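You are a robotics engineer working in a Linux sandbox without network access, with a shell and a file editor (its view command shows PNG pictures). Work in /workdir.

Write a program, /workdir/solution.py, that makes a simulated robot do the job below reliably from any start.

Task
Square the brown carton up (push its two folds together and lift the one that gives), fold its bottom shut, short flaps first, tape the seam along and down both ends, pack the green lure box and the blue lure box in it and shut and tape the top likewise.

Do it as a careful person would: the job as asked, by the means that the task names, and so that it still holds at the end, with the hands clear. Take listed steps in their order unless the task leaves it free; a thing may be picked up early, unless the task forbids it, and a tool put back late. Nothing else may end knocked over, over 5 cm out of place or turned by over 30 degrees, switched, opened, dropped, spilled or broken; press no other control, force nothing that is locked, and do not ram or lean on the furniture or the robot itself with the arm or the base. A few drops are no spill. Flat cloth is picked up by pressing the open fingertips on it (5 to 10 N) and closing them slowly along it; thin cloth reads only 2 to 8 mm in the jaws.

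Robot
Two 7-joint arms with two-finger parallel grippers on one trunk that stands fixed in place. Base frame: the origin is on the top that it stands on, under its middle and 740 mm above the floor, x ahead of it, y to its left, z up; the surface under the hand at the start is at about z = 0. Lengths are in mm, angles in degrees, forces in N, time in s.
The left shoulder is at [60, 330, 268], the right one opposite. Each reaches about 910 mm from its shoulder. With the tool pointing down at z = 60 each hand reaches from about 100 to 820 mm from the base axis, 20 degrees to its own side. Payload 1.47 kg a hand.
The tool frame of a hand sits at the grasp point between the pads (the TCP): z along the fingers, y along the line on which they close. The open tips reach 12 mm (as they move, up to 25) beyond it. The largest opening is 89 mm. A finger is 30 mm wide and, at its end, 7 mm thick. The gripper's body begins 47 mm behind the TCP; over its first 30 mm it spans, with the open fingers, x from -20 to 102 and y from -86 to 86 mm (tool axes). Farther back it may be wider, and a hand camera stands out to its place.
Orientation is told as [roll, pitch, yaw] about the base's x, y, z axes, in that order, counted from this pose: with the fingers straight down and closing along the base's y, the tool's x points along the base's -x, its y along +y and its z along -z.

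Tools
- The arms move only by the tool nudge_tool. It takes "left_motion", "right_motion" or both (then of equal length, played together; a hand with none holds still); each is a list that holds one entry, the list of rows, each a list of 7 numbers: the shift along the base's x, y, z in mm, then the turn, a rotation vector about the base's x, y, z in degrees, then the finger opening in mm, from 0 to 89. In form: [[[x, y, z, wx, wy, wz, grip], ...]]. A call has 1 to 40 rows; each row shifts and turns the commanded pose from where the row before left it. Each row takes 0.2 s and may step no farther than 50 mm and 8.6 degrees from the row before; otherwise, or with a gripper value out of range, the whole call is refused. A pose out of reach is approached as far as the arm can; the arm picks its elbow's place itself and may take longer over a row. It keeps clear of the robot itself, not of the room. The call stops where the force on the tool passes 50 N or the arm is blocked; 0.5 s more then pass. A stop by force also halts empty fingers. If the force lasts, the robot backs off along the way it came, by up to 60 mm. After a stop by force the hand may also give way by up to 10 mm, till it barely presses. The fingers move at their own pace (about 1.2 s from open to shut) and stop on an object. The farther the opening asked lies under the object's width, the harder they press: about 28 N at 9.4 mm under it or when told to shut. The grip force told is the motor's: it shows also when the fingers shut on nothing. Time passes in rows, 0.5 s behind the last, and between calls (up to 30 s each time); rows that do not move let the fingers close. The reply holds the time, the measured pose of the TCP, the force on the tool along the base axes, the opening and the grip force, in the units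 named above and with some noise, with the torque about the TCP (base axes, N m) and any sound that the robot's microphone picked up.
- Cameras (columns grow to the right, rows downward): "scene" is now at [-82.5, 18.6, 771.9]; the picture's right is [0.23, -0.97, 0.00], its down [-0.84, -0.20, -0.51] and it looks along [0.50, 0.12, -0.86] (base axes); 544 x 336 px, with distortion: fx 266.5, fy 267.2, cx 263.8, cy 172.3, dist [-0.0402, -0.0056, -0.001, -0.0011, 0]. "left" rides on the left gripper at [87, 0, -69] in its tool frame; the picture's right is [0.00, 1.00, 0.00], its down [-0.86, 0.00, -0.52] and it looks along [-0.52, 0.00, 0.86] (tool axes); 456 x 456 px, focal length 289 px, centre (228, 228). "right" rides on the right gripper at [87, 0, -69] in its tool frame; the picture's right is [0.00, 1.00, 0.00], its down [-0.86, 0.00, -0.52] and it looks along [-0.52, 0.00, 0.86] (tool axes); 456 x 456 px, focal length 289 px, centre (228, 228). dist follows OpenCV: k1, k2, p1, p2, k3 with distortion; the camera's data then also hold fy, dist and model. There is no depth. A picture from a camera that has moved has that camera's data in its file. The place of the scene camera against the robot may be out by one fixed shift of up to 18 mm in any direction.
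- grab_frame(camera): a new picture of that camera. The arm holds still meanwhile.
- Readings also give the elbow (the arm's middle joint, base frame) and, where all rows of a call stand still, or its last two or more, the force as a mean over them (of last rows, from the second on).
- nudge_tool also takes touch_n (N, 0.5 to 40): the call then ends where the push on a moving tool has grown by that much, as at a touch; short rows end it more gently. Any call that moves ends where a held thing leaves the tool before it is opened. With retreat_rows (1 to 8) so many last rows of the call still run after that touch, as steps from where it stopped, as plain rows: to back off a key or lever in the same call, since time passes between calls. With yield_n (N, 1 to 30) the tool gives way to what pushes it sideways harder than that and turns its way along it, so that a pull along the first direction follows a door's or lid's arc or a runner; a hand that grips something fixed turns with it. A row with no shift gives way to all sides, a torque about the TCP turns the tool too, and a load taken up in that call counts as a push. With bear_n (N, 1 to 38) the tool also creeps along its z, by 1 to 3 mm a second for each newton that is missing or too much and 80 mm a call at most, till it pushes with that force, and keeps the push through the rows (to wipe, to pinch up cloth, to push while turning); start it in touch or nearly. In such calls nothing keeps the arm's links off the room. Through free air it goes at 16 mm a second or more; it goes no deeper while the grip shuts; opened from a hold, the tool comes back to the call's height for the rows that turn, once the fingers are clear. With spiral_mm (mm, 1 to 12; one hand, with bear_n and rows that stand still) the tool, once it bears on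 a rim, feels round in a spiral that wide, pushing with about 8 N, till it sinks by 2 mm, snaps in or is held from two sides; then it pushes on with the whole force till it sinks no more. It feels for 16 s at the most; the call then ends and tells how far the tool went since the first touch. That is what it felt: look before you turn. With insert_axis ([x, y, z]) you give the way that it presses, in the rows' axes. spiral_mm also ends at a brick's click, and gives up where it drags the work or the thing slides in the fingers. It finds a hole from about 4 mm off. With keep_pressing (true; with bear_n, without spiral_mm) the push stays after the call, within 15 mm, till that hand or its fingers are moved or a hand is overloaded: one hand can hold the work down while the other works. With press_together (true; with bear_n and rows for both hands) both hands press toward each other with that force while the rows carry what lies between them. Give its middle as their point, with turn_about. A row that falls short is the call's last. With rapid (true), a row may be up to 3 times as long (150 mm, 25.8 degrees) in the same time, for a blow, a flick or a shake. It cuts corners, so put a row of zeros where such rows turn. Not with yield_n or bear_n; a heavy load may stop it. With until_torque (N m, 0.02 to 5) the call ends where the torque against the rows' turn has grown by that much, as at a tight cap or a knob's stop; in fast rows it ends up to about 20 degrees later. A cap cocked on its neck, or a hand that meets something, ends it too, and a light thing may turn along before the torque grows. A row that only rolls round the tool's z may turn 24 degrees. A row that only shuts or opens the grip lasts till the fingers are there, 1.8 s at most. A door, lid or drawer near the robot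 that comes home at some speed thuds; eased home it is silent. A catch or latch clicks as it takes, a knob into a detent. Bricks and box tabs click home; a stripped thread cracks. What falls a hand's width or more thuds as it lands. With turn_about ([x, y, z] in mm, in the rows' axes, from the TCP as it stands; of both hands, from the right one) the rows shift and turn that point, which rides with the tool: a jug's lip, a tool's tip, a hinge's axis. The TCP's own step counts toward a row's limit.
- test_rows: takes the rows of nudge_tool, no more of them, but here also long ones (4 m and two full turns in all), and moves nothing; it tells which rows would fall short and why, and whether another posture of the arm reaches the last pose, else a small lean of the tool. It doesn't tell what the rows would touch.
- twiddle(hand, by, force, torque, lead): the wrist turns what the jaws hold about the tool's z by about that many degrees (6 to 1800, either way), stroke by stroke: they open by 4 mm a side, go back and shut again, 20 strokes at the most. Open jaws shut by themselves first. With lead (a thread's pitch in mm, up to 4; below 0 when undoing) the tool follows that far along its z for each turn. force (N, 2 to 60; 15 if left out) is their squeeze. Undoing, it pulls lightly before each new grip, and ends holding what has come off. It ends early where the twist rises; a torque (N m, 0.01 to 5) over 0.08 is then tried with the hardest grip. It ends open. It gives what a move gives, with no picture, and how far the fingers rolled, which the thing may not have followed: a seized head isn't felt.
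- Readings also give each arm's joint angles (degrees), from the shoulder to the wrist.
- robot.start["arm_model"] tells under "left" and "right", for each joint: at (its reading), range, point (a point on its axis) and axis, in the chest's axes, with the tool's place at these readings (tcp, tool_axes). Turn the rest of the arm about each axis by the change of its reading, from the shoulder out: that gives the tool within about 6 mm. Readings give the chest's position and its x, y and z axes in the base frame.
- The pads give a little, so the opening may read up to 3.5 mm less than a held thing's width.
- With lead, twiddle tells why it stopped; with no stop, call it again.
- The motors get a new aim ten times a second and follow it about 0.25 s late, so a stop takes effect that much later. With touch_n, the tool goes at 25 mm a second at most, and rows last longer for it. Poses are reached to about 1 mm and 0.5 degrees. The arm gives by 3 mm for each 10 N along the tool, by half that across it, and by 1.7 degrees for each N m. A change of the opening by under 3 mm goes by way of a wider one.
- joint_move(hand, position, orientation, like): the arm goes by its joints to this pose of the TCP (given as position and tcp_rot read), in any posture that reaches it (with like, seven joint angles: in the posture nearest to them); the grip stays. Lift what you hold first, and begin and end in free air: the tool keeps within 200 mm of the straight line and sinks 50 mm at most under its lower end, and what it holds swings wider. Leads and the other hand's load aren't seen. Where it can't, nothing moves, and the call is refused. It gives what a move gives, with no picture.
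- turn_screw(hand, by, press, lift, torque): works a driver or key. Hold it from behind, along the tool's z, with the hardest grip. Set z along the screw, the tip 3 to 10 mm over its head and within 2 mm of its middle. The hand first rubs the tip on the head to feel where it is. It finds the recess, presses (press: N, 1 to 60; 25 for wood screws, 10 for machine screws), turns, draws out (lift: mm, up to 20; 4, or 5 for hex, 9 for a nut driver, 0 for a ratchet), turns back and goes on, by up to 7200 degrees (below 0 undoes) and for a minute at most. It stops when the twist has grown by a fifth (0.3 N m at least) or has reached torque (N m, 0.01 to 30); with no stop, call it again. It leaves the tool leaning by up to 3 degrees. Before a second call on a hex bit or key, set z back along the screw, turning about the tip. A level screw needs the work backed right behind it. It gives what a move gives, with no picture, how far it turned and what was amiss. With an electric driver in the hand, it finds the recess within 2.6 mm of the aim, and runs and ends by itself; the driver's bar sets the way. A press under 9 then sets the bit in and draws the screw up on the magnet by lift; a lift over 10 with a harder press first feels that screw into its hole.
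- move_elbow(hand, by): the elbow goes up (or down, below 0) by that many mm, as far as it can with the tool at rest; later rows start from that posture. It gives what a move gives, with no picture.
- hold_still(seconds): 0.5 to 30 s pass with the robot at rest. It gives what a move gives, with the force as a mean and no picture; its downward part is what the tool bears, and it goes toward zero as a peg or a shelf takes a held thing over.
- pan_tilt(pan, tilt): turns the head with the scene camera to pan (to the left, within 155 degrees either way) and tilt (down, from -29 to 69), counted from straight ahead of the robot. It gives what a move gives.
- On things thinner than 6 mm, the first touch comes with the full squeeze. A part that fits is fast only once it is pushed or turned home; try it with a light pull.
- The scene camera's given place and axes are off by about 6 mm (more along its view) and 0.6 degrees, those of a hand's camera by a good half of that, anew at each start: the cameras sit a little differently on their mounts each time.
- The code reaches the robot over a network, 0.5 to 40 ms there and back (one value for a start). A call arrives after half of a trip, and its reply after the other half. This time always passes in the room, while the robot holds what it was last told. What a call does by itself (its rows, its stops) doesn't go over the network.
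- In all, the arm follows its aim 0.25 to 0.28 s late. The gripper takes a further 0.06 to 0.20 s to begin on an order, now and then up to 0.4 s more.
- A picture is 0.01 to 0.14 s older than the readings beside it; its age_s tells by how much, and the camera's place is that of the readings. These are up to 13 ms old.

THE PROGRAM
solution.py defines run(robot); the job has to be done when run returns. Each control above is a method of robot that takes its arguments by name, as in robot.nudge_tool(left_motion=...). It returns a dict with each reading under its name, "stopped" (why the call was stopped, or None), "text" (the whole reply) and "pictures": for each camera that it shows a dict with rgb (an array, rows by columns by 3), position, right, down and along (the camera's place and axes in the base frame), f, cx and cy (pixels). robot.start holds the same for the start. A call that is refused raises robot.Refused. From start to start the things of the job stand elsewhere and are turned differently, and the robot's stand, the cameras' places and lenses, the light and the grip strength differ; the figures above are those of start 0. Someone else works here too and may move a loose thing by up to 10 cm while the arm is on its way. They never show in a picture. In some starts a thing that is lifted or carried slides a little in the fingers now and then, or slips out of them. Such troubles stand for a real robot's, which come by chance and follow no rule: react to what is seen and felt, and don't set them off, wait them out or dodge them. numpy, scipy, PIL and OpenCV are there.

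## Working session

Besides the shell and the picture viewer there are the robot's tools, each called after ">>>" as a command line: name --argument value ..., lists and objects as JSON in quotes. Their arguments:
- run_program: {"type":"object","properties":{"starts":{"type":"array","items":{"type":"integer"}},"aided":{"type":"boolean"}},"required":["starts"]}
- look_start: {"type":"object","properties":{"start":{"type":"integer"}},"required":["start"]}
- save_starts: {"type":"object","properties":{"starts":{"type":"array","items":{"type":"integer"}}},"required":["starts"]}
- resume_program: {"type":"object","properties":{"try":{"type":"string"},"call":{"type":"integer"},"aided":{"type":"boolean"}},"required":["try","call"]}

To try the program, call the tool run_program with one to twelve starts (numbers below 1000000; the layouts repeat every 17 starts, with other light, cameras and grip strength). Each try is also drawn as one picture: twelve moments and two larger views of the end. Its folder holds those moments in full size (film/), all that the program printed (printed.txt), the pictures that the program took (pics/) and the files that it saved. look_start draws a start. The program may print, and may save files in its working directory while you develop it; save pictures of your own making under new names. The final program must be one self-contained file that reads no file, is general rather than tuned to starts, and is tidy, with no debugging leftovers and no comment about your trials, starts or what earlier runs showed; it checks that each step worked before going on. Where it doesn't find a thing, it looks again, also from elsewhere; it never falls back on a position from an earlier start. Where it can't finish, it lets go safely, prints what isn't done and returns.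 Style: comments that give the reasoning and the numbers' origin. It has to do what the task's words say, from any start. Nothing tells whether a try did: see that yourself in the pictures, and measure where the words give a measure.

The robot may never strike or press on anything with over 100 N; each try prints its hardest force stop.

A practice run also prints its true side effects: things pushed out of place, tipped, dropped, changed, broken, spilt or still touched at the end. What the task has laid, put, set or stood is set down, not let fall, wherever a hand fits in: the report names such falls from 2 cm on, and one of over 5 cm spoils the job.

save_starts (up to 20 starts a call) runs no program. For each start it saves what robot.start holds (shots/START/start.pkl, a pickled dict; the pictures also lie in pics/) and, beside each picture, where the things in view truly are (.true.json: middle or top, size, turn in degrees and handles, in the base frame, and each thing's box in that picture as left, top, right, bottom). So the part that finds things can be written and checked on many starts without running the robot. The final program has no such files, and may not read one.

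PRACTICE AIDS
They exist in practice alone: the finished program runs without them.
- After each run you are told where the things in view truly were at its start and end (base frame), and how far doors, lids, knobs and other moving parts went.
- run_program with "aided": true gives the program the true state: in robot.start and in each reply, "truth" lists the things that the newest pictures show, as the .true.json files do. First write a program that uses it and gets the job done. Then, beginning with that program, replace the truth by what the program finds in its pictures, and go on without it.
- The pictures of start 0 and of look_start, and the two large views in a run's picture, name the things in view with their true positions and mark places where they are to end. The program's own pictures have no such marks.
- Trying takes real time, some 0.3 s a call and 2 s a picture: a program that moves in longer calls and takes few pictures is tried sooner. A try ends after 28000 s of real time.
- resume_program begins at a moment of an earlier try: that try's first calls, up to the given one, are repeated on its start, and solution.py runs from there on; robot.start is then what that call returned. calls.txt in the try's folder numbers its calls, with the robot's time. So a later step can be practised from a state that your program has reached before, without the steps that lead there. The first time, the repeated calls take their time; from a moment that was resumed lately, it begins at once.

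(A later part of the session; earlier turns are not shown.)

```bash
cd /workdir; cat src/c_eyes.py
```

```text
# ---------------------------------------------------------------------------------------------
# Seeing: each thing is found by fitting its outline to the pixels of its colour
# ---------------------------------------------------------------------------------------------

FREE_BENCH = (-45, -680), (495, 395)      # within these corners only the job's things and two socks lie
USUAL_BENCH = vec(.12, -.17)              # its tint under these lamps
LOOKOUTS = [(LEFT, vec(230, 200, 430)), (LEFT, vec(300, -35, 500)), (RIGHT, vec(250, -250, 430)), (RIGHT, vec(230, -480, 430))]
NOT_CARTON = ('gun', *LURES)              # the roll and the labels look a little like card
OPEN, SHORT_IN, AJAR, SHUT = (0, 0, 0), (87, 0, 0), (87, 45, 45), (90, 90, 90)     # folds of the short, far and near flaps
SKEWS = (-45, -25, 0, 25, 45)
BALL = np.array([unit(v) for v in itertools.product((-1, 0, 1), repeat=3) if any(v)]) * 1.05


def ramp(values, low, high):
    return np.clip((values - low) / (high - low), 0, 1).astype(np.float32)


def ring(middle, radius):
    return middle + radius * np.array([heading(angle) for angle in range(0, 360, 15)])


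def sleeve(skew=0., short=0., far=0., near=0., lower=0.):
    """The corners of the carton's walls and flaps about its middle, with the walls upright.

    The upper flaps are folded in by the angles short, far and near, and the lower ones by lower."""
    across = rot(Z, -skew) @ X
    panels = []
    for side in (1, -1):
        for middle, run, crease, angle in ((across * side * SHORT / 2, Y * LONG / 2, LONG_CREASE, far if side > 0 else near),
                                           (Y * side * LONG / 2, across * SHORT / 2, SHORT_CREASE, short)):
            out = unit(np.cross(run, Z))
            out *= np.sign(out @ middle)
            bend = [middle + out * CARD / 2 + Z * crease * up for up in (-1, 1)]
            edge = [at + FLAP * (Z * up * cos(fold) - out * sin(fold)) for at, up, fold in zip(bend, (-1, 1), (lower, angle))]
            for one, other in ((edge[0], bend[0]), bend, (bend[1], edge[1])):
                thick = unit(np.cross(run, other - one)) * CARD / 2
                panels.append([end + a * run + b * thick for end in (one, other) for a in (-1, 1) for b in (-1, 1)])
    return np.array(panels)


def standing_shape(x, y, yaw, skew, short, far, near, waist):
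    return sleeve(skew, short, far, near, 90 * (waist < HALF_OPEN)) @ rot(Z, yaw - 90).T + vec(x, y, waist)


def lying_shape(x, y, yaw, opened):
    """On a long wall, with the left fold at x, y."""
    fold = rot(Z, opened - 90) @ X * -SHORT / 2 + Y * LONG / 2
    across = heading(yaw)
    return (sleeve(90 - opened) - fold) @ np.array([Z, across, np.cross(Z, across)]) + vec(x, y, CARD)


def red_parts(origin, axes):
    """The gun's hub and handle."""
    parts = ring(ROLL_AT + Z * ROLL_TOP, HUB_RADIUS), block_corners((HANDLE_AT, np.eye(3), HANDLE_SIZE / 2))
    return [origin + part @ axes.T for part in parts]


class View:
    """One picture without lens distortion. Its tints are the log ratios of red and blue to green."""

    def __init__(self, picture):
        rgb = picture['rgb'].astype(np.float32)
        self.position = vec(*picture['position'])
        self.axes = np.array([picture[axis] for axis in ('right', 'down', 'along')], float)
        self.focal = vec(picture['f'], picture.get('fy', picture['f']))
        self.centre = vec(picture['cx'], picture['cy'])
        if 'dist' in picture:
            lens = np.vstack([np.column_stack([np.diag(self.focal), self.centre - .5]), Z])
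            rgb = cv2.undistort(rgb, lens, vec(*picture['dist']))
        if rgb.shape[0] > 400:      # a hand's camera is close enough to spare half its pixels
            rgb = cv2.resize(rgb, None, fx=.5, fy=.5, interpolation=cv2.INTER_AREA)
            self.focal, self.centre = self.focal / 2, self.centre / 2
        logs = np.log(rgb + 4)      # the 4 keeps the grain of dark pixels from looking coloured
        self.light, self.tint = logs.mean(axis=2), logs[..., [0, 2]] - logs[..., [1]]
        self.size = np.array(rgb.shape[1::-1])
        self.seen = np.ones_like(self.light)

    def project(self, points):
        local = (points - self.position) @ self.axes.T
        return np.clip(local[..., :2] / np.maximum(local[..., 2:], 10) * self.focal + self.centre, -2000, 2000)

    def on_plane(self, height):
        """Where each pixel's ray meets a level plane."""
        pixels = np.stack(np.meshgrid(*map(np.arange, self.size)), axis=-1) + .5
        rays = (pixels - self.centre) / self.focal @ self.axes[:2] + self.axes[2]
        return self.position + rays * (height - self.position[2]) / np.minimum(rays[..., 2:], -1e-3)

    def over_bench(self, height=0.):
        places = self.on_plane(height)[..., :2]
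        return ((places > FREE_BENCH[0]) & (places < FREE_BENCH[1])).all(axis=-1)

    def sample(self, layer, points):
        """A layer's values at a grid of points."""
        return cv2.remap(layer, (self.project(points) - .5).astype(np.float32), None, cv2.INTER_LINEAR)

    def paint(self, solids, low=(0, 0), high=None, fine=4):
        """How much of each pixel some convex solids cover."""
        size = (self.size if high is None else high) - np.array(low)
        canvas = np.zeros(size[::-1] * fine, np.uint8)
        for solid in solids:
            corners = np.round(((self.project(solid) - low) * fine - .5) * 16).astype(np.int32)
            cv2.fillConvexPoly(canvas, cv2.convexHull(corners), 255, cv2.LINE_8, 4)
        return cv2.resize(canvas, size.tolist(), interpolation=cv2.INTER_AREA).astype(np.float32) / 255

    def hide(self, solids):
        self.seen *= 1 - self.paint([s for s in solids if ((s - self.position) @ self.axes[2]).max() > 30], fine=1)

    def bench_tint(self):
        """The commonest of the paler colours that lie on the bench."""
        samples = self.tint[self.over_bench() & (self.seen > 0) & (self.light > 3.7)]
        samples = samples[(np.abs(samples - USUAL_BENCH) < .25).all(axis=1)]
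        if len(samples) < 500:
            return None
        return np.median(samples[np.abs(samples - np.median(samples, axis=0)).sum(axis=1) < .15], axis=0)

    def sort_colours(self, bench):
        """Against the bench, card reads (0.3, -0.4), the gun (1.1, -0.2), tape (0.5, -1), green
        (-0.4, -0.45) and blue (-0.4, 0.45). Each ramp is centred about half way there."""
        red, blue = np.moveaxis(self.tint - bench, 2, 0)
        # Card in the shade has the tape's tint, but only tape is brighter in red than the bench is.
        glow = self.light + self.tint @ vec(2, -1) / 3 - np.median(self.light[np.hypot(red, blue) < .1].tolist() or 0)
        self.colour = {'card': ramp(np.minimum(2.6 * red, -2 * blue), .2, .6), 'red': ramp(red + blue, .15, .55),
                       'tape': ramp(np.minimum(-blue, 2.5 * red), .5, .75) * ramp(glow, -.1, .15),
                       'green': ramp(np.minimum(-red, .1 - blue), .04, .24), 'blue': ramp(np.minimum(blue, .05 - red), .08, .28)}

    def agreement(self, solids, marked, known):
        """Overlap over union of some solids and the marked pixels near them, as far as these are known.
        It counts for less if most of their corners are out of sight."""
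        painted = self.paint(solids, fine=2)
        near = cv2.dilate(painted, np.ones((15, 15))) * known
        overlap = (np.minimum(painted, marked) * near).sum() / ((np.maximum(painted, marked) * near).sum() + 20)
        return overlap * min(self.sample(self.seen, np.vstack(solids)[None]).mean() / .5, 1)

    def fit(self, shape, start, spread, marked, known, blurs=(6, 3, 1.2)):
        """The values for which shape(*values) covers the marked pixels best, by Gauss-Newton from coarse
        to fine. spread tells how far each value may be expected to lie from its start."""
        start, spread = vec(*start), vec(*spread)
        values = start.copy()
        for blur in blurs:
            outline = self.project(np.vstack(shape(*values)))
            low = np.clip(outline.min(axis=0) - 4 * blur - 4, 0, self.size - 2).astype(int)
            high = np.clip(outline.max(axis=0) + 4 * blur + 4, low + 2, self.size).astype(int)
            window = np.s_[low[1]:high[1], low[0]:high[0]]

            def miss(values):
                painted = self.paint(shape(*values), low, high, 4 if blur < 2 else 2)
                return cv2.GaussianBlur((painted - marked[window]) * known[window], (0, 0), blur).ravel().astype(float)

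            # Each value is tried by as much as shifts the outline by half the blur.
            moved = [np.abs(self.project(np.vstack(shape(*(values + .1 * d)))) - outline).max() for d in np.eye(len(values))]
            steps = np.minimum(.05 * blur / (vec(*moved) + 1e-9), spread)
            trust = .5 / blur / spread ** 2        # an edge's place is good to about 0.15 pixels
            for turn in range(8):
                if turn % 4 == 0:
                    slopes = np.column_stack([miss(values + d) - miss(values - d) for d in np.diag(steps)]) / (2 * steps)
                change = np.linalg.solve(slopes.T @ slopes + np.diag(trust), slopes.T @ miss(values) + trust * (values - start))
                change /= max(np.abs(change / steps).max() / 4, 1)
                values -= change
                if np.abs(change / steps).max() < .1:
                    break
        return values

    def search(self, shape, guesses, spread, marked, known, blob, tries=2):
        """Shift each guess (x, y, ...) onto a blob, and fit the likeliest. Tells the agreement and the values."""
        places = self.on_plane(np.vstack(shape(*guesses[0]))[:, 2].mean())[..., :2].reshape(-1, 2)

        def centred(guess):
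            guess = vec(*guess)
            guess[:2] += np.average(places, 0, blob.ravel()) - np.vstack(shape(*guess)).mean(axis=0)[:2]
            painted = self.paint(shape(*guess), fine=1) * self.seen + 1e-9
            guess[:2] += np.clip(np.average(places, 0, blob.ravel()) - np.average(places, 0, painted.ravel()), -60, 60)
            return guess

        guesses = sorted(map(centred, guesses), key=lambda guess: -self.agreement(shape(*guess), marked, known))
        fits = [self.fit(shape, guess, spread, marked, known) for guess in guesses[:tries]]
        return max(((self.agreement(shape(*values), marked, known), values) for values in fits), key=lambda pair: pair[0])

    def largest(self, marked, height, joined=1):
        """The largest patch of marked pixels over the free bench, and its area in square mm at that height."""
        patches = (marked * self.seen > .5) & self.over_bench(height)
        count, labels = cv2.connectedComponents(cv2.dilate(patches.astype(np.uint8), np.ones((joined, joined))))
        depth = (self.on_plane(height) - self.position) @ self.axes[2]
        areas = np.bincount(labels[patches], depth[patches] ** 3, count) / self.focal.prod() / (self.position[2] - height)
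        return (patches & (labels == areas.argmax())).astype(np.float32), areas.max()

    # ----- the things -----

    def card(self):
        """Beyond the free bench, the floor and the leaflet's drawings look like card and tell nothing."""
        # Mixed pixels lean to the brighter bench, which moves an outline in by half a pixel.
        marked = (self.colour['card'] + cv2.dilate(self.colour['card'], cv2.getStructuringElement(cv2.MORPH_CROSS, (3, 3)))) / 2
        return marked, self.seen * np.where(self.over_bench(), 1, 1 - marked).astype(np.float32)

    def find_lying(self, guesses):
        """guesses are pairs of a yaw and an angle of opening."""
        marked, known = self.card()
        blob, area = self.largest(marked * known, 10)
        if area < 20000:
            return 0, None, None, None
        flat = max(opened for _, opened in guesses) < 10
        score, (x, y, yaw, opened) = self.search(lying_shape, [(0, 0, *guess) for guess in guesses],
                                                 (200, 200, 50, .1 if flat else 30), marked, known, blob, 3)
        fold, across = vec(x, y, 0), heading(yaw)
        if flat and self.slit(fold, across) < self.slit(fold - across * FLAT, -across):
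            fold, across = fold - across * FLAT, -across
        return score, fold, across, opened

    def slit(self, fold, across):
        """How dark a line shows between the flaps, a short wall's length from a fold."""
        lengthwise = np.outer(np.r_[-110:-49:5, 50:111:5], np.cross(across, Z))
        points = fold + Z * 13 - np.outer(SHORT + np.arange(-21, 22, 1.5), across)[:, None] + lengthwise
        weights = self.sample(self.seen, points).min(axis=0)
        profile = self.sample(self.light, points) @ weights / (weights.sum() + 3)
        return ((profile[:-8] + profile[8:]) / 2 - profile[4:-4]).max()

    def find_standing(self, waist, flaps, skews=(0,), play=.5):
        """flaps are the folds of the upper flaps; the short ones' may be off by play."""
        def shape(*values):
            return standing_shape(*values, waist)

        marked, known = self.card()
        blob, area = self.largest(marked * known, 0)
        if area < 15000:
            return 0, None
        guesses = [(0, 0, yaw, skew, *flaps) for yaw in range(15, 181, 15) for skew in skews]
        score, values = self.search(shape, guesses, (200, 200, 50, 20 if len(skews) > 1 else 1.5, play, .5, .5), marked, known, blob)
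        return score, *values

    def lure_near(self, place, yaws, reach):
        """Glare washes a lure box's colour out, so it is found by the straight edges of its top.

        reach is how far off the place it may lie, along and across itself. Tells the share of
        its rim that shows an edge, its middle and its direction."""
        length, width = (LURE_BOX[:2] / 4).astype(int) * 2      # in cells of 2 mm
        u, v = np.meshgrid(*[2. * np.arange(-half, half + 1) for half in (vec(length, width) + reach) // 2])
        best = []
        for yaw in yaws:
            axes = gun_axes(heading(yaw))
            grid = place + Z * LURE_BOX[2] / 2 + u[..., None] * axes[:, 0] + v[..., None] * axes[:, 1]
            light, seen = self.sample(self.light, grid), self.sample(self.seen, grid)
            shares = []
            for way, window in ((0, (length - 4, 1)), (1, (1, width - 4))):
                # The label's edge lies 2 cells within the box's, and may stand in for it.
                slope = np.abs(np.gradient(cv2.blur(light, (9, 1) if way == 0 else (1, 9)), axis=way))
                edge = cv2.GaussianBlur(ramp(slope, .015, .09) * seen + .3 * (1 - seen), (0, 0), 1)
                edge, apart = cv2.blur(edge, window) + 1e-3, (width, length)[way] // 2
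                shares.append(np.sqrt(np.roll(edge, apart, way) * np.roll(edge, -apart, way)))
            share = (.65 * shares[0] + .35 * shares[1])[width // 2:-width // 2, length // 2:-length // 2]
            row, column = np.unravel_index(share.argmax(), share.shape)
            best.append((share.max(), level(grid[row + width // 2, column + length // 2], place[2]), axes[:, 0]))
        return max(best, key=lambda found: found[0])

    def find_lure(self, name):
        blob, area = self.largest(self.colour[name], LURE_BOX[2], 3)
        if area < 500:
            return 0, None, None
        seed = np.average(self.on_plane(LURE_BOX[2]).reshape(-1, 3), 0, blob.ravel())
        _, middle, along = self.lure_near(level(seed, LURE_BOX[2] / 2), range(0, 180, 5), (66, 20))
        return self.lure_near(middle, yaw_of(along) + np.arange(-4, 5), (8, 8))

    def find_gun(self):
        """The hub is a round red patch; the handle may point any way from there."""
        def shape(x, y, yaw):
            axes = gun_axes(heading(yaw))
            return red_parts(vec(x, y, 0) - axes @ ROLL_AT, axes)

        marked, places = self.colour['red'], self.on_plane(ROLL_TOP)
        depth = cv2.distanceTransform(((marked > .5) & self.over_bench(ROLL_TOP)).astype(np.uint8), cv2.DIST_L2, 5)
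        radius = depth * ((places - self.position) @ self.axes[2]) / self.focal[0]
        hubs = (depth == cv2.dilate(depth, np.ones((9, 9)))) & (radius > HUB_RADIUS / 2) & (places[..., 1] < -100)
        count, _, _, pixels = cv2.connectedComponentsWithStats(cv2.dilate(hubs.astype(np.uint8), np.ones((5, 5))))
        best = 0, None, None
        for column, row in pixels[1:].round().astype(int):
            x, y, _ = places[row, column]
            yaw = max(range(0, 360, 4), key=lambda yaw: self.agreement(shape(x, y, yaw)[1:], marked, self.seen))
            x, y, yaw = self.fit(shape, (x, y, yaw), (50, 50, 30), marked, self.seen, (3, 1.2))
            found = self.agreement(shape(x, y, yaw), marked, self.seen), vec(x, y, 0) - gun_axes(heading(yaw)) @ ROLL_AT, heading(yaw)
            best = max(best, found, key=lambda found: found[0])
        return best


def finger_solids(opening):
    """The fingers and their links in the tool's axes, a little too large."""
    return [block_corners(block_between((-x, opening / 2 + inner, low), (x, opening / 2 + outer, tip_length(opening) + high))) * vec(1, side, 1)
            for side in (1, -1) for x, inner, outer, low, high in ((17, -1, 12, -40, 2), (20, 0, 24, -70, -18), (21, 0, 42, -70, -45))]


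class Eyes:
    """Takes pictures, finds the things in them, and keeps the rig's map of the things up to date."""

    def __init__(self, rig):
        self.rig = rig
        self.bench = {}                                   # its tint in each camera
        self.correction = np.zeros(3), np.eye(3)          # of the head camera's place and axes
        self.held_offset = np.zeros(3)                    # the right camera's error at the held gun

    def picture(self, camera='scene', ignoring=(), arms=True):
        """A view in which the robot and some of the things count as unseen."""
        rig = self.rig
        view = View(rig.call('grab_frame', camera=camera)['pictures'][camera])
        if camera == 'scene':
            view.position, view.axes = view.position + self.correction[0], view.axes @ self.correction[1].T
        for hand in HANDS:
            tcp, axes = rig.measured(hand)
            view.hide([tcp + solid @ axes.T for solid in finger_solids(rig.width(hand))])
            if arms:
                middles, radii = rig.arm[hand].balls(rig.posture(hand)[None], rig.load[hand])
                count = len(ARM_BALLS) if hand == camera else len(radii)
                view.hide([middle + BALL * radius for middle, radius in zip(middles[0, :count], radii)])
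                view.hide([np.vstack([ring(level(rig.arm[hand].base, z), radius) for z, radius in ((0, 66), (250, 52))])])
        if arms:
            view.hide([block_corners(block_between((-100, -30, 0), (x, 30, z))) for x, z in ((15, 130), (-40, 500))])     # the mast
        view.hide([block_corners((*rig.things[name][:2], rig.things[name][2] + 3)) for name in ignoring if name in rig.things])
        if self.bench.get(camera) is None:
            self.bench[camera] = view.bench_tint()
        view.sort_colours(USUAL_BENCH if self.bench[camera] is None else self.bench[camera])
        return view

    def from_above(self, hand, place, side=X, ignoring=()):
        self.rig.travel(hand, [looking_down(place, side)])
        return self.picture(hand, ignoring)

    def seek(self, name, find, least, camera='scene', ignoring=()):
        """What find tells of a thing, once it scores high enough: first in the camera that usually
        sees it, then from above with each empty hand, beginning where it was last."""
        rig = self.rig
        score, *found = find(self.picture(camera, ignoring))
        last = rig.things[name][0] if name in rig.things else WORK_PLACE
        for hand, place in sorted(LOOKOUTS, key=lambda lookout: np.linalg.norm(level(lookout[1] - last))):
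            if score < least and not rig.holds(hand):
                score, *found = find(self.from_above(hand, place, X, ignoring))
                rig.rest(hand)
        if score < least:
            raise Trouble(f'the {name} is not to be seen as it should be')
        return found

    def lying(self, opened=False):
        """The lying carton's left fold, the way to that from its other fold, and how far it has opened."""
        if opened:      # then it looks alike from both ends, but it cannot have turned far
            guesses = [(yaw, angle) for yaw in range(45, 136, 15) for angle in (10, 40, 70)]
        else:
            guesses = [(yaw, 2) for yaw in range(0, 180, 15)]
        fold, across, angle = self.seek('carton', lambda view: view.find_lying(guesses), .8, ignoring=NOT_CARTON)
        middle, axes, half = flat_block(fold, across)
        rise = Z * SHORT / 2 * sin(max(angle - 2, 0))
        self.rig.things['carton'] = middle + rise, axes, half + rise
        return fold, across, angle

    def standing(self, waist, flaps, **options):
        x, y, yaw, skew, short, *_ = self.seek('carton', lambda view: view.find_standing(waist, flaps, **options), .8,
                                               ignoring=NOT_CARTON)
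        carton = Carton(vec(x, y, 0), heading(yaw % 180), waist, skew, short)
        self.rig.things['carton'] = carton.block(carton.top + FLAP * cos(min(flaps)))
        return carton

    def stands(self):
        """Whether the open carton looks more like standing than like lying."""
        view = self.picture(ignoring=NOT_CARTON)
        return (view.find_standing(HALF_OPEN, OPEN, SKEWS)[0]
                > view.find_lying([(yaw, angle) for yaw in range(15, 181, 15) for angle in (40, 70)])[0])

    def taped(self, carton):
        """For each cm along the seam, from right to left, whether tape lies on both its sides."""
        view = self.picture()
        points = np.array([[carton.at(ahead, along, carton.top) for along in range(-100, 101, 10)] for ahead in (-8, 8)])
        return view.sample(view.colour['tape'], points).min(axis=0) > .5

    def lure(self, name):
        middle, along = self.seek(name, lambda view: view.find_lure(name), .55)
        self.rig.things[name] = lure_block(middle, along)
        return middle, along

    def lure_below(self, hand, block):
        """A lure box's middle and direction, if a hand's camera sees it near where it is expected."""
        middle, axes, _ = block
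        score, middle, along = self.picture(hand).lure_near(middle, yaw_of(axes[:, 0]) + np.arange(-14, 15, 2), (36, 24))
        return (middle, along) if score > .55 else None

    def holds_lure(self, carton, name):
        """Whether a lure box shows inside the open carton, to the head camera or from above."""
        inside = block_corners((carton.at(0, 0, carton.top / 2), carton.block(0)[1], vec(SHORT, LONG, carton.top) / 2 - 8))

        def shows(view):
            area = (view.paint([inside]) * view.colour[name] * view.seen).sum()
            return area * np.linalg.norm(view.position - carton.middle) ** 2 / view.focal.prod() > 500

        if shows(self.picture()):
            return True
        view = self.from_above(LEFT, carton.at(0, 0, 400))
        self.rig.rest(LEFT)
        return shows(view)

    def gun(self, search=True):
        if search:
            origin, forward = self.seek('gun', View.find_gun, .65, RIGHT)
        else:
            score, origin, forward = self.picture(RIGHT).find_gun()
            if score < .65:
                raise Trouble('the tape gun is not where it was')
        self.rig.things['gun'] = origin + Z * ROLL_TOP / 2, gun_axes(forward), vec(154, 63, ROLL_TOP / 2 + 2)
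        return origin, forward

    def held_gun(self, on_bench=False):
        """How the gun lies in the right hand, from its hub: the fingers' slant and their place on it. While
        it is still on the bench this is known, and the picture tells the camera's own error instead."""
        view, (tcp, tool) = self.picture(RIGHT, arms=False), self.rig.measured(RIGHT)
        marked = view.colour['red']

        def hub(slant, slid, offset):
            origin, axes = gun_in_hand(slant, GUN_GRASP + X * slid)
            return red_parts(tcp + tool @ (origin + offset), tool @ axes)[:1]

        if on_bench:
            self.held_offset = view.fit(lambda *offset: hub(GUN_SLANT, 0, offset), (0, 0, 0), (8, 8, 8), marked, view.seen)
        slant, slid = view.fit(lambda *values: hub(*values, self.held_offset), (GUN_SLANT, 0), (6, 6), marked, view.seen)
        if view.agreement(hub(slant, slid, self.held_offset), marked, view.seen) < .75:
            raise Trouble('the tape gun does not sit in the fingers as it should')
        return slant, GUN_GRASP + X * slid

    def calibrate(self, views):
        """Correct the head camera so that it sees the flat carton where some other views do."""
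        guesses = [(yaw, 2) for yaw in (75, 90, 105)]
        found = [view.find_lying(guesses) for view in views]
        if min(score for score, *_ in found) < .8:
            raise Trouble('the left camera does not see the flat carton')
        middle = np.mean([fold - across * FLAT / 2 for _, fold, across, _ in found], axis=0)
        across = unit(sum(across * np.sign(across[1]) for _, _, across, _ in found))
        self.correction = np.zeros(3), np.eye(3)
        view = self.picture(ignoring=NOT_CARTON)
        score, seen_fold, seen_across, _ = view.find_lying(guesses)
        if score < .8 or np.linalg.norm(seen_fold - seen_across * FLAT / 2 - middle) > 50:
            raise Trouble('the cameras disagree about the flat carton')
        solids = lying_shape(*(middle + across * FLAT / 2)[:2], yaw_of(across), 2) - middle

        def correction(values):
            return values[:2] @ view.axes[:2], Rotation.from_rotvec(values[2:5], degrees=True).as_matrix()

        def shape(*values):
            shift, turn = correction(values)
            return view.position + (middle + solids * (1 + values[5]) - view.position - shift) @ turn

        # The spreads are the stated errors of the camera's place and axes. The outline's size is left
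        # free, for it tells more about the picture's blur than about the camera's distance.
        self.correction = correction(view.fit(shape, np.zeros(6), (10, 10, .6, .6, .6, .03), *view.card()))
```

```bash
cd /workdir; sed -n 1,400p src/d_job.py
```

```text
# ---------------------------------------------------------------------------------------------
# The job
# ---------------------------------------------------------------------------------------------

GUN_STATION = vec(270, -510, 0), heading(13)     # where the gun is easy to pick up

# The bench that the carton and the hands round it need; the second block is under the left camera
# while that hand leans back from the rising wall.
WORK_AREA = [block_between((70, -330, 0), (470, 20, 60)), block_between((190, 20, 0), (470, 135, 60)),
             block_between((285, 135, 0), (355, 270, 60))]

ATTEMPTS = 5
TOP_FORCE, END_FORCE = 7.5, 6.6      # tape takes from 4 N on; on an end wall, over 6 lever the jaws open
GUN_LIFT = vec(20, 10, 170)      # steeply, for the roller points at a basket
TAIL = 36.             # how far the roller runs down each end; with the tape's free end that makes the leaflet's 50
ROLLER_OUT = END + ROLLER_RADIUS
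# The gun's way back over the carton, as stations: along the seam, above the top, rise of the handle.
TO_LEFT_END = [(-100, 60, 45), (END, 45, 60), (ROLLER_OUT + 20, 10, 82), (ROLLER_OUT + 10, -TAIL, 92)]
# Balls round the fingertips and knuckles of jaws that are 80 open.
OPEN_JAWS = np.array([[x, side * y, z, radius] for side in (1, -1)
                      for x, y, z, radius in ((-9, 44, 5, 6), (9, 44, 5, 6), (0, 50, -25, 16), (0, 62, -60, 22))])


class Job:
    def __init__(self, robot):
        self.rig = Rig(robot)
        self.eyes = Eyes(self.rig)
        self.gun_home = None        # where the gun was found
        self.gun_in_hand = None     # its origin and axes in the right tool's frame
        self.put_back = None        # how to be rid of what a hand is carrying
        self.over_carton = set()    # the lure boxes that have been lifted to be packed

    def let_go(self):
        """Put down what is being carried, and bring the hands up and away from whatever they touch."""
        rig = self.rig
        put_back, self.put_back = self.put_back, None
        if put_back:
            try:
                put_back()
            except Trouble:
                self.put_back = put_back if any(map(rig.holds, HANDS)) else None
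                if self.put_back:
                    raise
        for hand in HANDS:
            rig.load[hand] = NO_LOAD
            if rig.holds(hand):
                rig.set_grip(**{hand: min(rig.width(hand) + 7, 89)})
        for hand in sorted(HANDS, key=lambda hand: -rig.pose[hand][0][2]):
            rise = 280 - rig.pose[hand][0][2]
            if rise > 0:
                with contextlib.suppress(Trouble):      # as high as it goes will do
                    rig.go(hand, backed_off(rig.pose[hand], 15), shifted(backed_off(rig.pose[hand], 15), Z * rise), step=25)
        rig.rest(*sorted(HANDS, key=lambda hand: SIDE[hand] * rig.pose[hand][0][1], reverse=True))

    def recover(self):
        for _ in range(3):
            try:
                return self.let_go()
            except (Trouble, self.rig.robot.Refused) as trouble:
                print(f'Could not get the hands clear: {trouble}.')

    def tare(self, hand):
        """What a hand reads in free air, with whatever it holds."""
        self.rig.go(hand, self.rig.pose[hand], settle=6)
        return self.rig.force(hand)

    def survey(self):
        rig = self.rig
        rig.call('pan_tilt', pan=0, tilt=62)
        rig.rest(*HANDS)
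        self.gun_home = self.eyes.gun()
        for name in LURES:
            self.eyes.lure(name)
        self.eyes.lying()

    def slide(self, hand, poses):
        """Draw something flat over the bench under the two open fingertips."""
        rig = self.rig
        rig.travel(hand, [shifted(poses[0], Z * 110)] + poses)
        rig.go(hand, shifted(poses[0], Z * 10), grip=89)
        if not rig.go(hand, shifted(poses[0], -Z * 14), step=3, touch_n=3):
            raise Trouble('the fingers met nothing to slide')
        rig.go(hand, *[(level(tcp, rig.pose[hand][0][2]), axes) for tcp, axes in poses[1:]], step=15, bear_n=8)
        rig.pose[hand] = rig.measured(hand)
        rig.shift(hand, Z * 120)
        rig.rest(hand)

    # ----- the lure boxes -----

    @staticmethod
    def on_lure(middle, camera, lean):
        """The pose that holds a lure box across its width, with the pads 18 mm down its sides.

        A hand that must lean away from something also holds the box farther toward that end."""
        return middle - camera * 2.2 * lean + Z * (20 + .1 * lean), upright(camera, -lean)

    def lure_way(self, place, camera, end, lean, height):
        grasp = self.on_lure(place, camera, lean)
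        away = level(grasp[0] - self.rig.arm[LEFT].base)        # it rises slantwise, off the left shoulder
        away *= max(215 / np.linalg.norm(away) - 1, 0) / 190
        return [shifted(grasp, (Z + away) * 120), grasp, shifted(grasp, (Z + away) * height), shifted(end, Z * height), end]

    def plan_lure(self, name, goals, height, leans):
        """How best to take a lure box to one of some goals (middle, camera direction).

        Tells the merit, the hand, the camera's direction on taking it, the lean and the last pose."""
        rig = self.rig
        middle, along = self.eyes.lure(name)
        others = [block for other, block in rig.things.items() if other != name]
        best = None
        for lean, hand, camera in itertools.product(leans, HANDS, (along, -along)):
            for goal in goals:
                way = self.lure_way(middle, camera, self.on_lure(*goal, lean), lean, height)
                jaws = way[1][0] + OPEN_JAWS[:, :3] @ way[1][1].T
                margin = min(rig.margin(hand, way[:2], [rig.things['carton']]), 30,
                             *(3 * (block_distance(jaws, block) - OPEN_JAWS[:, 3]).min() for block in others))
                if best is not None and margin - .3 * lean < best[0]:
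                    break
                merit = min(rig.margin(hand, way), margin) - .3 * lean - .03 * np.linalg.norm(turn_between(way[0][1], way[-1][1]))
                if best is None or merit > best[0]:
                    best = merit, hand, camera, lean, way[-1]
            if best[0] > 22:
                break
        return best

    def carry_lure(self, name, plan, height, opening):
        rig = self.rig
        _, hand, camera, lean, end = plan
        rig.set_grip(**{hand: 80})
        rig.travel(hand, self.lure_way(rig.things[name][0], camera, end, lean, height))
        seen = self.eyes.lure_below(hand, rig.things[name])
        way = seen and self.lure_way(seen[0], seen[1] * np.sign(seen[1] @ camera), end, lean, height)
        if not way or not rig.reaches(hand, way):
            raise Trouble(f'the {name} lure box is not where it was')
        rig.go(hand, shifted(way[1], Z * 45))
        if rig.go(hand, way[1], step=5, touch_n=6):
            raise Trouble(f'the fingers landed on something beside the {name} lure box')
        rig.set_grip(**{hand: 0})
        if abs(rig.width(hand) - LURE_BOX[1]) > 5:
            raise Trouble(f'the {name} lure box is not in the fingers')

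        def put(above, pose, opening):
            rig.go(hand, above, step=30)
            rig.go(hand, shifted(pose, Z * 25), step=20)
            if not rig.go(hand, shifted(pose, -Z * 10), step=2.5, touch_n=3):
                raise Trouble('the lure box found no ground')
            if rig.pose[hand][0][2] > pose[0][2] + 15:
                raise Trouble('the lure box has landed on something')
            self.put_back, rig.load[hand] = None, NO_LOAD
            rig.set_grip(**{hand: opening})
            rig.shift(hand, Z * max(height, 110), step=25)

        def put_back():
            if rig.holds(hand):
                rig.go(hand, (level(rig.pose[hand][0], way[2][0][2]), rig.pose[hand][1]), step=30)
                put(way[2], way[1], 75)

        del rig.things[name]
        rig.load[hand] = np.array([[x, 0, 20, 30] for x in (-60, 0, 60)])
        self.put_back = put_back
        rig.go(hand, way[2], step=30)
        put(way[3], end, opening)
        return hand

    def parking_place(self, name, sweep):
        """The nearest place on the left where a lure box is in nobody's way."""
        here = self.rig.things[name]
        others = [block for other, block in self.rig.things.items() if other != name]
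        others.append(block_between((-100, 270, 0), (120, 395, 200)))      # the left arm's foot
        places = [lure_block(vec(x, y, 0), heading(yaw))
                  for x in range(70, 311, 15) for y in range(60, 361, 15) for yaw in (0, 30, 60, 90, 120, 150)]
        # Within 215 of the left arm's foot a box is hard to take up again.
        places.sort(key=lambda place: np.linalg.norm(place[0] - here[0]) + 60 * (1 - abs(place[1][:, 0] @ here[1][:, 0]))
                    + 6 * max(215 - np.linalg.norm(level(place[0] - self.rig.arm[LEFT].base)), 0))
        for place in places:
            if (rim(place)[:, 1].max() < 385 and all(gap_between(place, block) > 14 for block in (*WORK_AREA, *sweep))
                    and all(gap_between(place, block) > 28 for block in others + ROOM[5:])):
                return place[0], place[1][:, 0]
        raise Trouble(f'there is no room to set the {name} lure box aside')

    def drag_lure(self, name, goal, direction):
        """Where the open jaws have no room beside a lure box, the fingertips draw it away by its top."""
        rig = self.rig
        middle, axes, _ = rig.things[name]
        turn = wrap(yaw_of(direction) - yaw_of(axes[:, 0]), 180)
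        options = [(hand, lean, [on_tips(level(middle + (goal - middle) * t, LURE_BOX[2]),
                                         upright(rot(Z, turn * t) @ axes[:, 1] * sign, lean), 89) for t in np.linspace(0, 1, 6)])
                   for hand in HANDS for sign in (1, -1) for lean in (5, 20, 35, -20, -35)]
        hand, _, poses = max(options, key=lambda option: min(rig.margin(
            option[0], [shifted(option[2][0], Z * 110)] + option[2], [rig.things['carton']]), 20) - abs(option[1]) / 10)
        self.slide(hand, poses)

    def set_aside(self, name, sweep):
        goal, along = self.parking_place(name, sweep)
        plan = self.plan_lure(name, [(goal, along), (goal, -along)], 42, (0, 14, 26))
        if plan[0] > -5:
            self.rig.rest(self.carry_lure(name, plan, 42, 75))
        else:
            self.drag_lure(name, goal, along)

    def make_room(self, sweep=()):
        """Set aside the lure boxes that lie where the carton is worked on, or on the blocks that it will sweep."""
        rig = self.rig
        for _ in range(4):
            for name in LURES:
                self.eyes.lure(name)
            in_the_way = [name for name in LURES if min(gap_between(rig.things[name], block) for block in (*WORK_AREA, *sweep)) < 0]
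            if not in_the_way:
                return
            self.set_aside(max(in_the_way, key=lambda name: rig.things[name][0][1]), sweep)
        raise Trouble('the lure boxes stay in the way')

    # ----- squaring the carton up -----

    def drag_way(self, fold, across, count):
        """Places (left fold, direction) that the flat carton passes on its way to be squared.

        It turns about the fingers, and keeps back where a corner would swing into the leaflet."""
        turn = wrap(90 - yaw_of(across))
        start, end = fold - across * DRAG_AT, SQUARING_FOLD - Y * DRAG_AT
        way = []
        for t in np.linspace(0, 1, count + 1):
            direction = rot(Z, turn * t) @ across
            fold_now = start + (end - start) * t + direction * DRAG_AT
            beyond = rim(flat_block(fold_now, direction))[:, 0].max() - SQUARING_FOLD[0] - HALF_OPEN
            way.append((fold_now - X * max(beyond, 0) * (t > 0), direction))
        return way

    def place_flat(self):
        """Slide the flat carton to where both hands can work on its folds."""
        rig = self.rig
        for _ in range(5):
            self.make_room([flat_block(*place) for place in self.drag_way(*self.eyes.lying()[:2], 10)])
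            fold, across, _ = self.eyes.lying()
            if np.linalg.norm(fold - SQUARING_FOLD) < 12 and abs(wrap(90 - yaw_of(across))) < 3:
                return fold, across
            way = self.drag_way(fold, across, 10)
            options = [[on_tips(place - direction * DRAG_AT + Z * 13, upright(direction * sign), 89) for place, direction in way]
                       for sign in (-1, 1)]
            self.slide(LEFT, max(options, key=lambda poses: rig.margin(LEFT, [shifted(poses[0], Z * 110)] + poses)))
        raise Trouble('the flat carton does not slide into place')

    def aim_camera(self):
        """The head camera's place is only known to 20 mm. The left hand's camera looks at the flat carton
        from two opposite sides, so that its own small error cancels, and the head's is set by that."""
        fold, across = self.place_flat()
        views = [self.eyes.from_above(LEFT, level(fold - across * FLAT / 2, 380), side, NOT_CARTON) for side in (X, -X)]
        self.rig.rest(LEFT)
        self.eyes.calibrate(views)

    def square_up(self):
        """The left fingers stop the left fold; the right ones push the other, which gives, and lift it."""
        rig = self.rig
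        if self.eyes.lying(opened=True)[2] > 30:
            return
        fold, across = self.place_flat()

        def edge_at(point, axes):
            return point - axes @ vec(-15, 0, tip_length(0)), axes

        def lifted(angle):
            """The right fold swings about the crease 150 away; the fingers stay pressed into it by the bite."""
            bite = np.interp(angle, (2, 6, 14, 30, 80, 110), (19, 19, 9, 5, 5, 0))
            radius = np.interp(angle, (80, 120), (SHORT, SHORT - 15))
            return across * (bite - radius * cos(angle) - CARD * sin(angle)) + Z * radius * sin(angle)

        def swing(*angles):
            rig.go(RIGHT, *[shifted(touch, across * 19 + lifted(angle) - lifted(2)) for angle in np.hstack(angles)])

        stop = edge_at(fold + Z * 2, upright(across, 2))
        leant = [edge_at(fold + Z * (1 + 30 * sin(lean)), upright(across, lean)) for lean in range(6, 27, 4)]
        pusher = edge_at(fold - across * FLAT + Z, upright(-across, -3))
        rig.set_grip(left=0, right=0)
        before = {LEFT: shifted(stop, across * 12), RIGHT: shifted(pusher, -across * 12)}
        rig.travel(LEFT, [shifted(before[LEFT], Z * 130), stop] + leant)
        rig.travel(RIGHT, [shifted(before[RIGHT], Z * 130), pusher] + [
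            shifted(pusher, lifted(angle) - lifted(0)) for angle in (30, 60, 98)], mind_other=False)
        rig.move({hand: [shifted(before[hand], Z * 8), before[hand]] for hand in HANDS}, step=25)
        rig.go(LEFT, stop, step=5)
        if not rig.shift(RIGHT, across * 30, step=3, touch_n=8):
            raise Trouble('the fingers did not meet the folds')
        touch = rig.pose[RIGHT]
        rig.shift(RIGHT, across * 19, step=3)
        swing(np.linspace(3, 8, 7), np.linspace(10.5, 55, 17))
        rig.go(LEFT, *leant)       # the left wall is coming up where the hand was
        swing(np.linspace(58, 98, 15))
        rig.wait(30)               # creases that are held past square spring back less
        swing(np.linspace(95, 30, 23))
        rig.move({RIGHT: [shifted(rig.pose[RIGHT], (Z - across) * 30), shifted(rig.pose[RIGHT], Z * 170 - across * 50)],
                  LEFT: [shifted(rig.pose[LEFT], (Z + across) * 30), (fold + across * 60 + Z * 200, upright(across))]})
        rig.rest(RIGHT, LEFT)
        if self.eyes.lying(opened=True)[2] < 30:
            raise Trouble('the carton did not open')

    def stand_up(self):
        """Take the opened carton by a bottom flap and stand it bottom up."""
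        rig = self.rig
        if self.eyes.stands():
            return
        self.make_room()
        fold, across, opened = self.eyes.lying(opened=True)
        ahead = np.cross(across, Z)
        crease = fold + (across + Z) * CARD / 2
        # The hand comes down at 59 degrees onto the flap's end, so that it is still above the carton
        # after a quarter turn. Its body cannot lean with the wall by more than 32 degrees.
        square = attitude(ahead * cos(59) - Z * sin(59), Z)
        square_at = crease - ahead * (HALF_OPEN - 2) + Z * 100
        pinch = swung((square_at, square), crease, rot(ahead, 90 - opened))[0], rot(ahead, min(90 - opened, 32)) @ square
        righted = [swung((square_at, square), crease, rot(ahead, lean)) for lean in np.linspace(min(90 - opened, 32), 0, 6)]
        middle, aim = crease - across * (LONG + CARD) / 2 + Z * (SHORT + CARD) / 2, vec(250, WORK_PLACE[1], 0)
        turned = []
        for t in np.linspace(0, 1, 13):
            place = level(middle + (aim - middle) * t, np.interp(t, (0, .5, 1), (115, 200, 200)))
            turn = rot(Z, wrap(90 - yaw_of(across)) * t) @ rot(across, 90 * t)
            turned.append((place + turn @ (square_at - middle), turn @ square))
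        # Hanging from one flap, the carton droops by 6 degrees.
        hanging = swung(turned[-1], turned[-1][0] - Z * 80, rot(X, -5.8))
        hanging = level(hanging[0], 2 * HALF_OPEN + 22), hanging[1]
        # It comes down behind the top flap's edge, more steeply so that its wrist keeps off the head's mast.
        before = pinch[0] - ahead * 33 + Z * 12, rot(pinch[1][:, 1], -12) @ pinch[1]
        above = shifted(before, across * 20 + Z * 75)
        rig.set_grip(left=65)
        rig.travel(LEFT, [above, before, pinch] + righted + turned + [hanging])
        rig.go(LEFT, before)
        rig.go(LEFT, pinch, step=15)
        rig.set_grip(left=0)
        if not 2 < rig.width(LEFT) < 12:
            raise Trouble('the flap is not in the fingers')

        def set_down():
            if rig.holds(LEFT) and not rig.shift(LEFT, -Z * 220, step=4, touch_n=2):
                raise Trouble('the carton found no ground')

        rig.load[LEFT], self.put_back = np.array([[0, 0, 0, 20]]), set_down
        rig.go(LEFT, *righted, *turned, hanging)
        set_down()
        rig.load[LEFT], self.put_back = NO_LOAD, None
        rig.set_grip(left=50)
        rig.shift(LEFT, vec(20, 0, 100))
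        rig.things['carton'] = Carton(aim, Y, HALF_OPEN).block(2 * HALF_OPEN)
        rig.rest(LEFT)
        if not self.eyes.stands():
            raise Trouble('the carton does not stand')

    def set_square(self):
        """The carton still stands as a rhomboid: shear it past square by its end flaps till it stays."""
        beyond = 40.        # creases that are held for 20 s spring back by about so much
        for _ in range(4):
            carton = self.eyes.standing(HALF_OPEN, OPEN, skews=SKEWS)
            if abs(carton.skew) < 3.5 and carton.in_place():
                return
            self.make_room()
            self.shear(carton, 0 if abs(carton.skew) < 3.5 else -np.sign(carton.skew) * beyond)
            beyond += 2
        raise Trouble('the carton does not stay square')

    def shear(self, carton, skew):
        """Pinch both end flaps, shear the carton so far, and leave it square at the work place."""
        rig = self.rig

        def pinch(hand, middle, across, skew):
            along = rot(Z, 90 + skew) @ across
            return level(middle + along * SIDE[hand] * (LONG + CARD) / 2, 2 * HALF_OPEN - 13), upright(across)

        def way(hand, one, other):
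            (a, b), (c, d), (e, f) = zip(one, other)
            return [pinch(hand, a + (b - a) * t, unit(c + (d - c) * t), e + (f - e) * t) for t in np.linspace(0, 1, 19)]

        found, beyond, square = (carton.middle, carton.across, carton.skew), (vec(230, WORK_PLACE[1], 0), X, skew), (WORK_PLACE, X, 0)
        rig.set_grip(left=70, right=70)
        for hand in HANDS:
            rig.travel(hand, [shifted(pinch(hand, *found), Z * 80)] + [pinch(hand, *state) for state in (found, beyond, square)], mind_other=False)
        rig.move({hand: [shifted(pinch(hand, *found), Z * 35)] for hand in HANDS})
        if rig.move({hand: [pinch(hand, *found)] for hand in HANDS}, step=5, touch_n=5):
            raise Trouble('the fingers landed on a flap')
        rig.set_grip(left=0, right=0)
        if not all(2 < rig.width(hand) < 7 for hand in HANDS):
            raise Trouble('the flaps are not in the fingers')
        if skew:
            rig.move({hand: way(hand, found, beyond) for hand in HANDS})
            rig.wait(20)
        rig.move({hand: way(hand, beyond if skew else found, square) for hand in HANDS})
        rig.set_grip(left=50, right=50)
        rig.move({hand: [shifted(rig.pose[hand], Z * 80)] for hand in HANDS})
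        rig.things['carton'] = Carton(WORK_PLACE, Y, HALF_OPEN).block(2 * HALF_OPEN)
        rig.rest(RIGHT, LEFT)

    # ----- the flaps -----

    def fold_pair(self, carton, outward, lean, opening, radius, angle, back):
        """Fold two facing flaps at once, so that the pushes cancel and the light carton stays put."""
        rig = self.rig

        def at(hand, angle):
            return carton.on_flap(outward[hand], upright(outward[hand], lean), angle, radius, opening)

        rig.set_grip(left=opening, right=opening)
        for hand in (RIGHT, LEFT):
            rig.travel(hand, [shifted(at(hand, 0), outward[hand] * 20 + Z * 70), at(hand, 0), at(hand, angle)])
```

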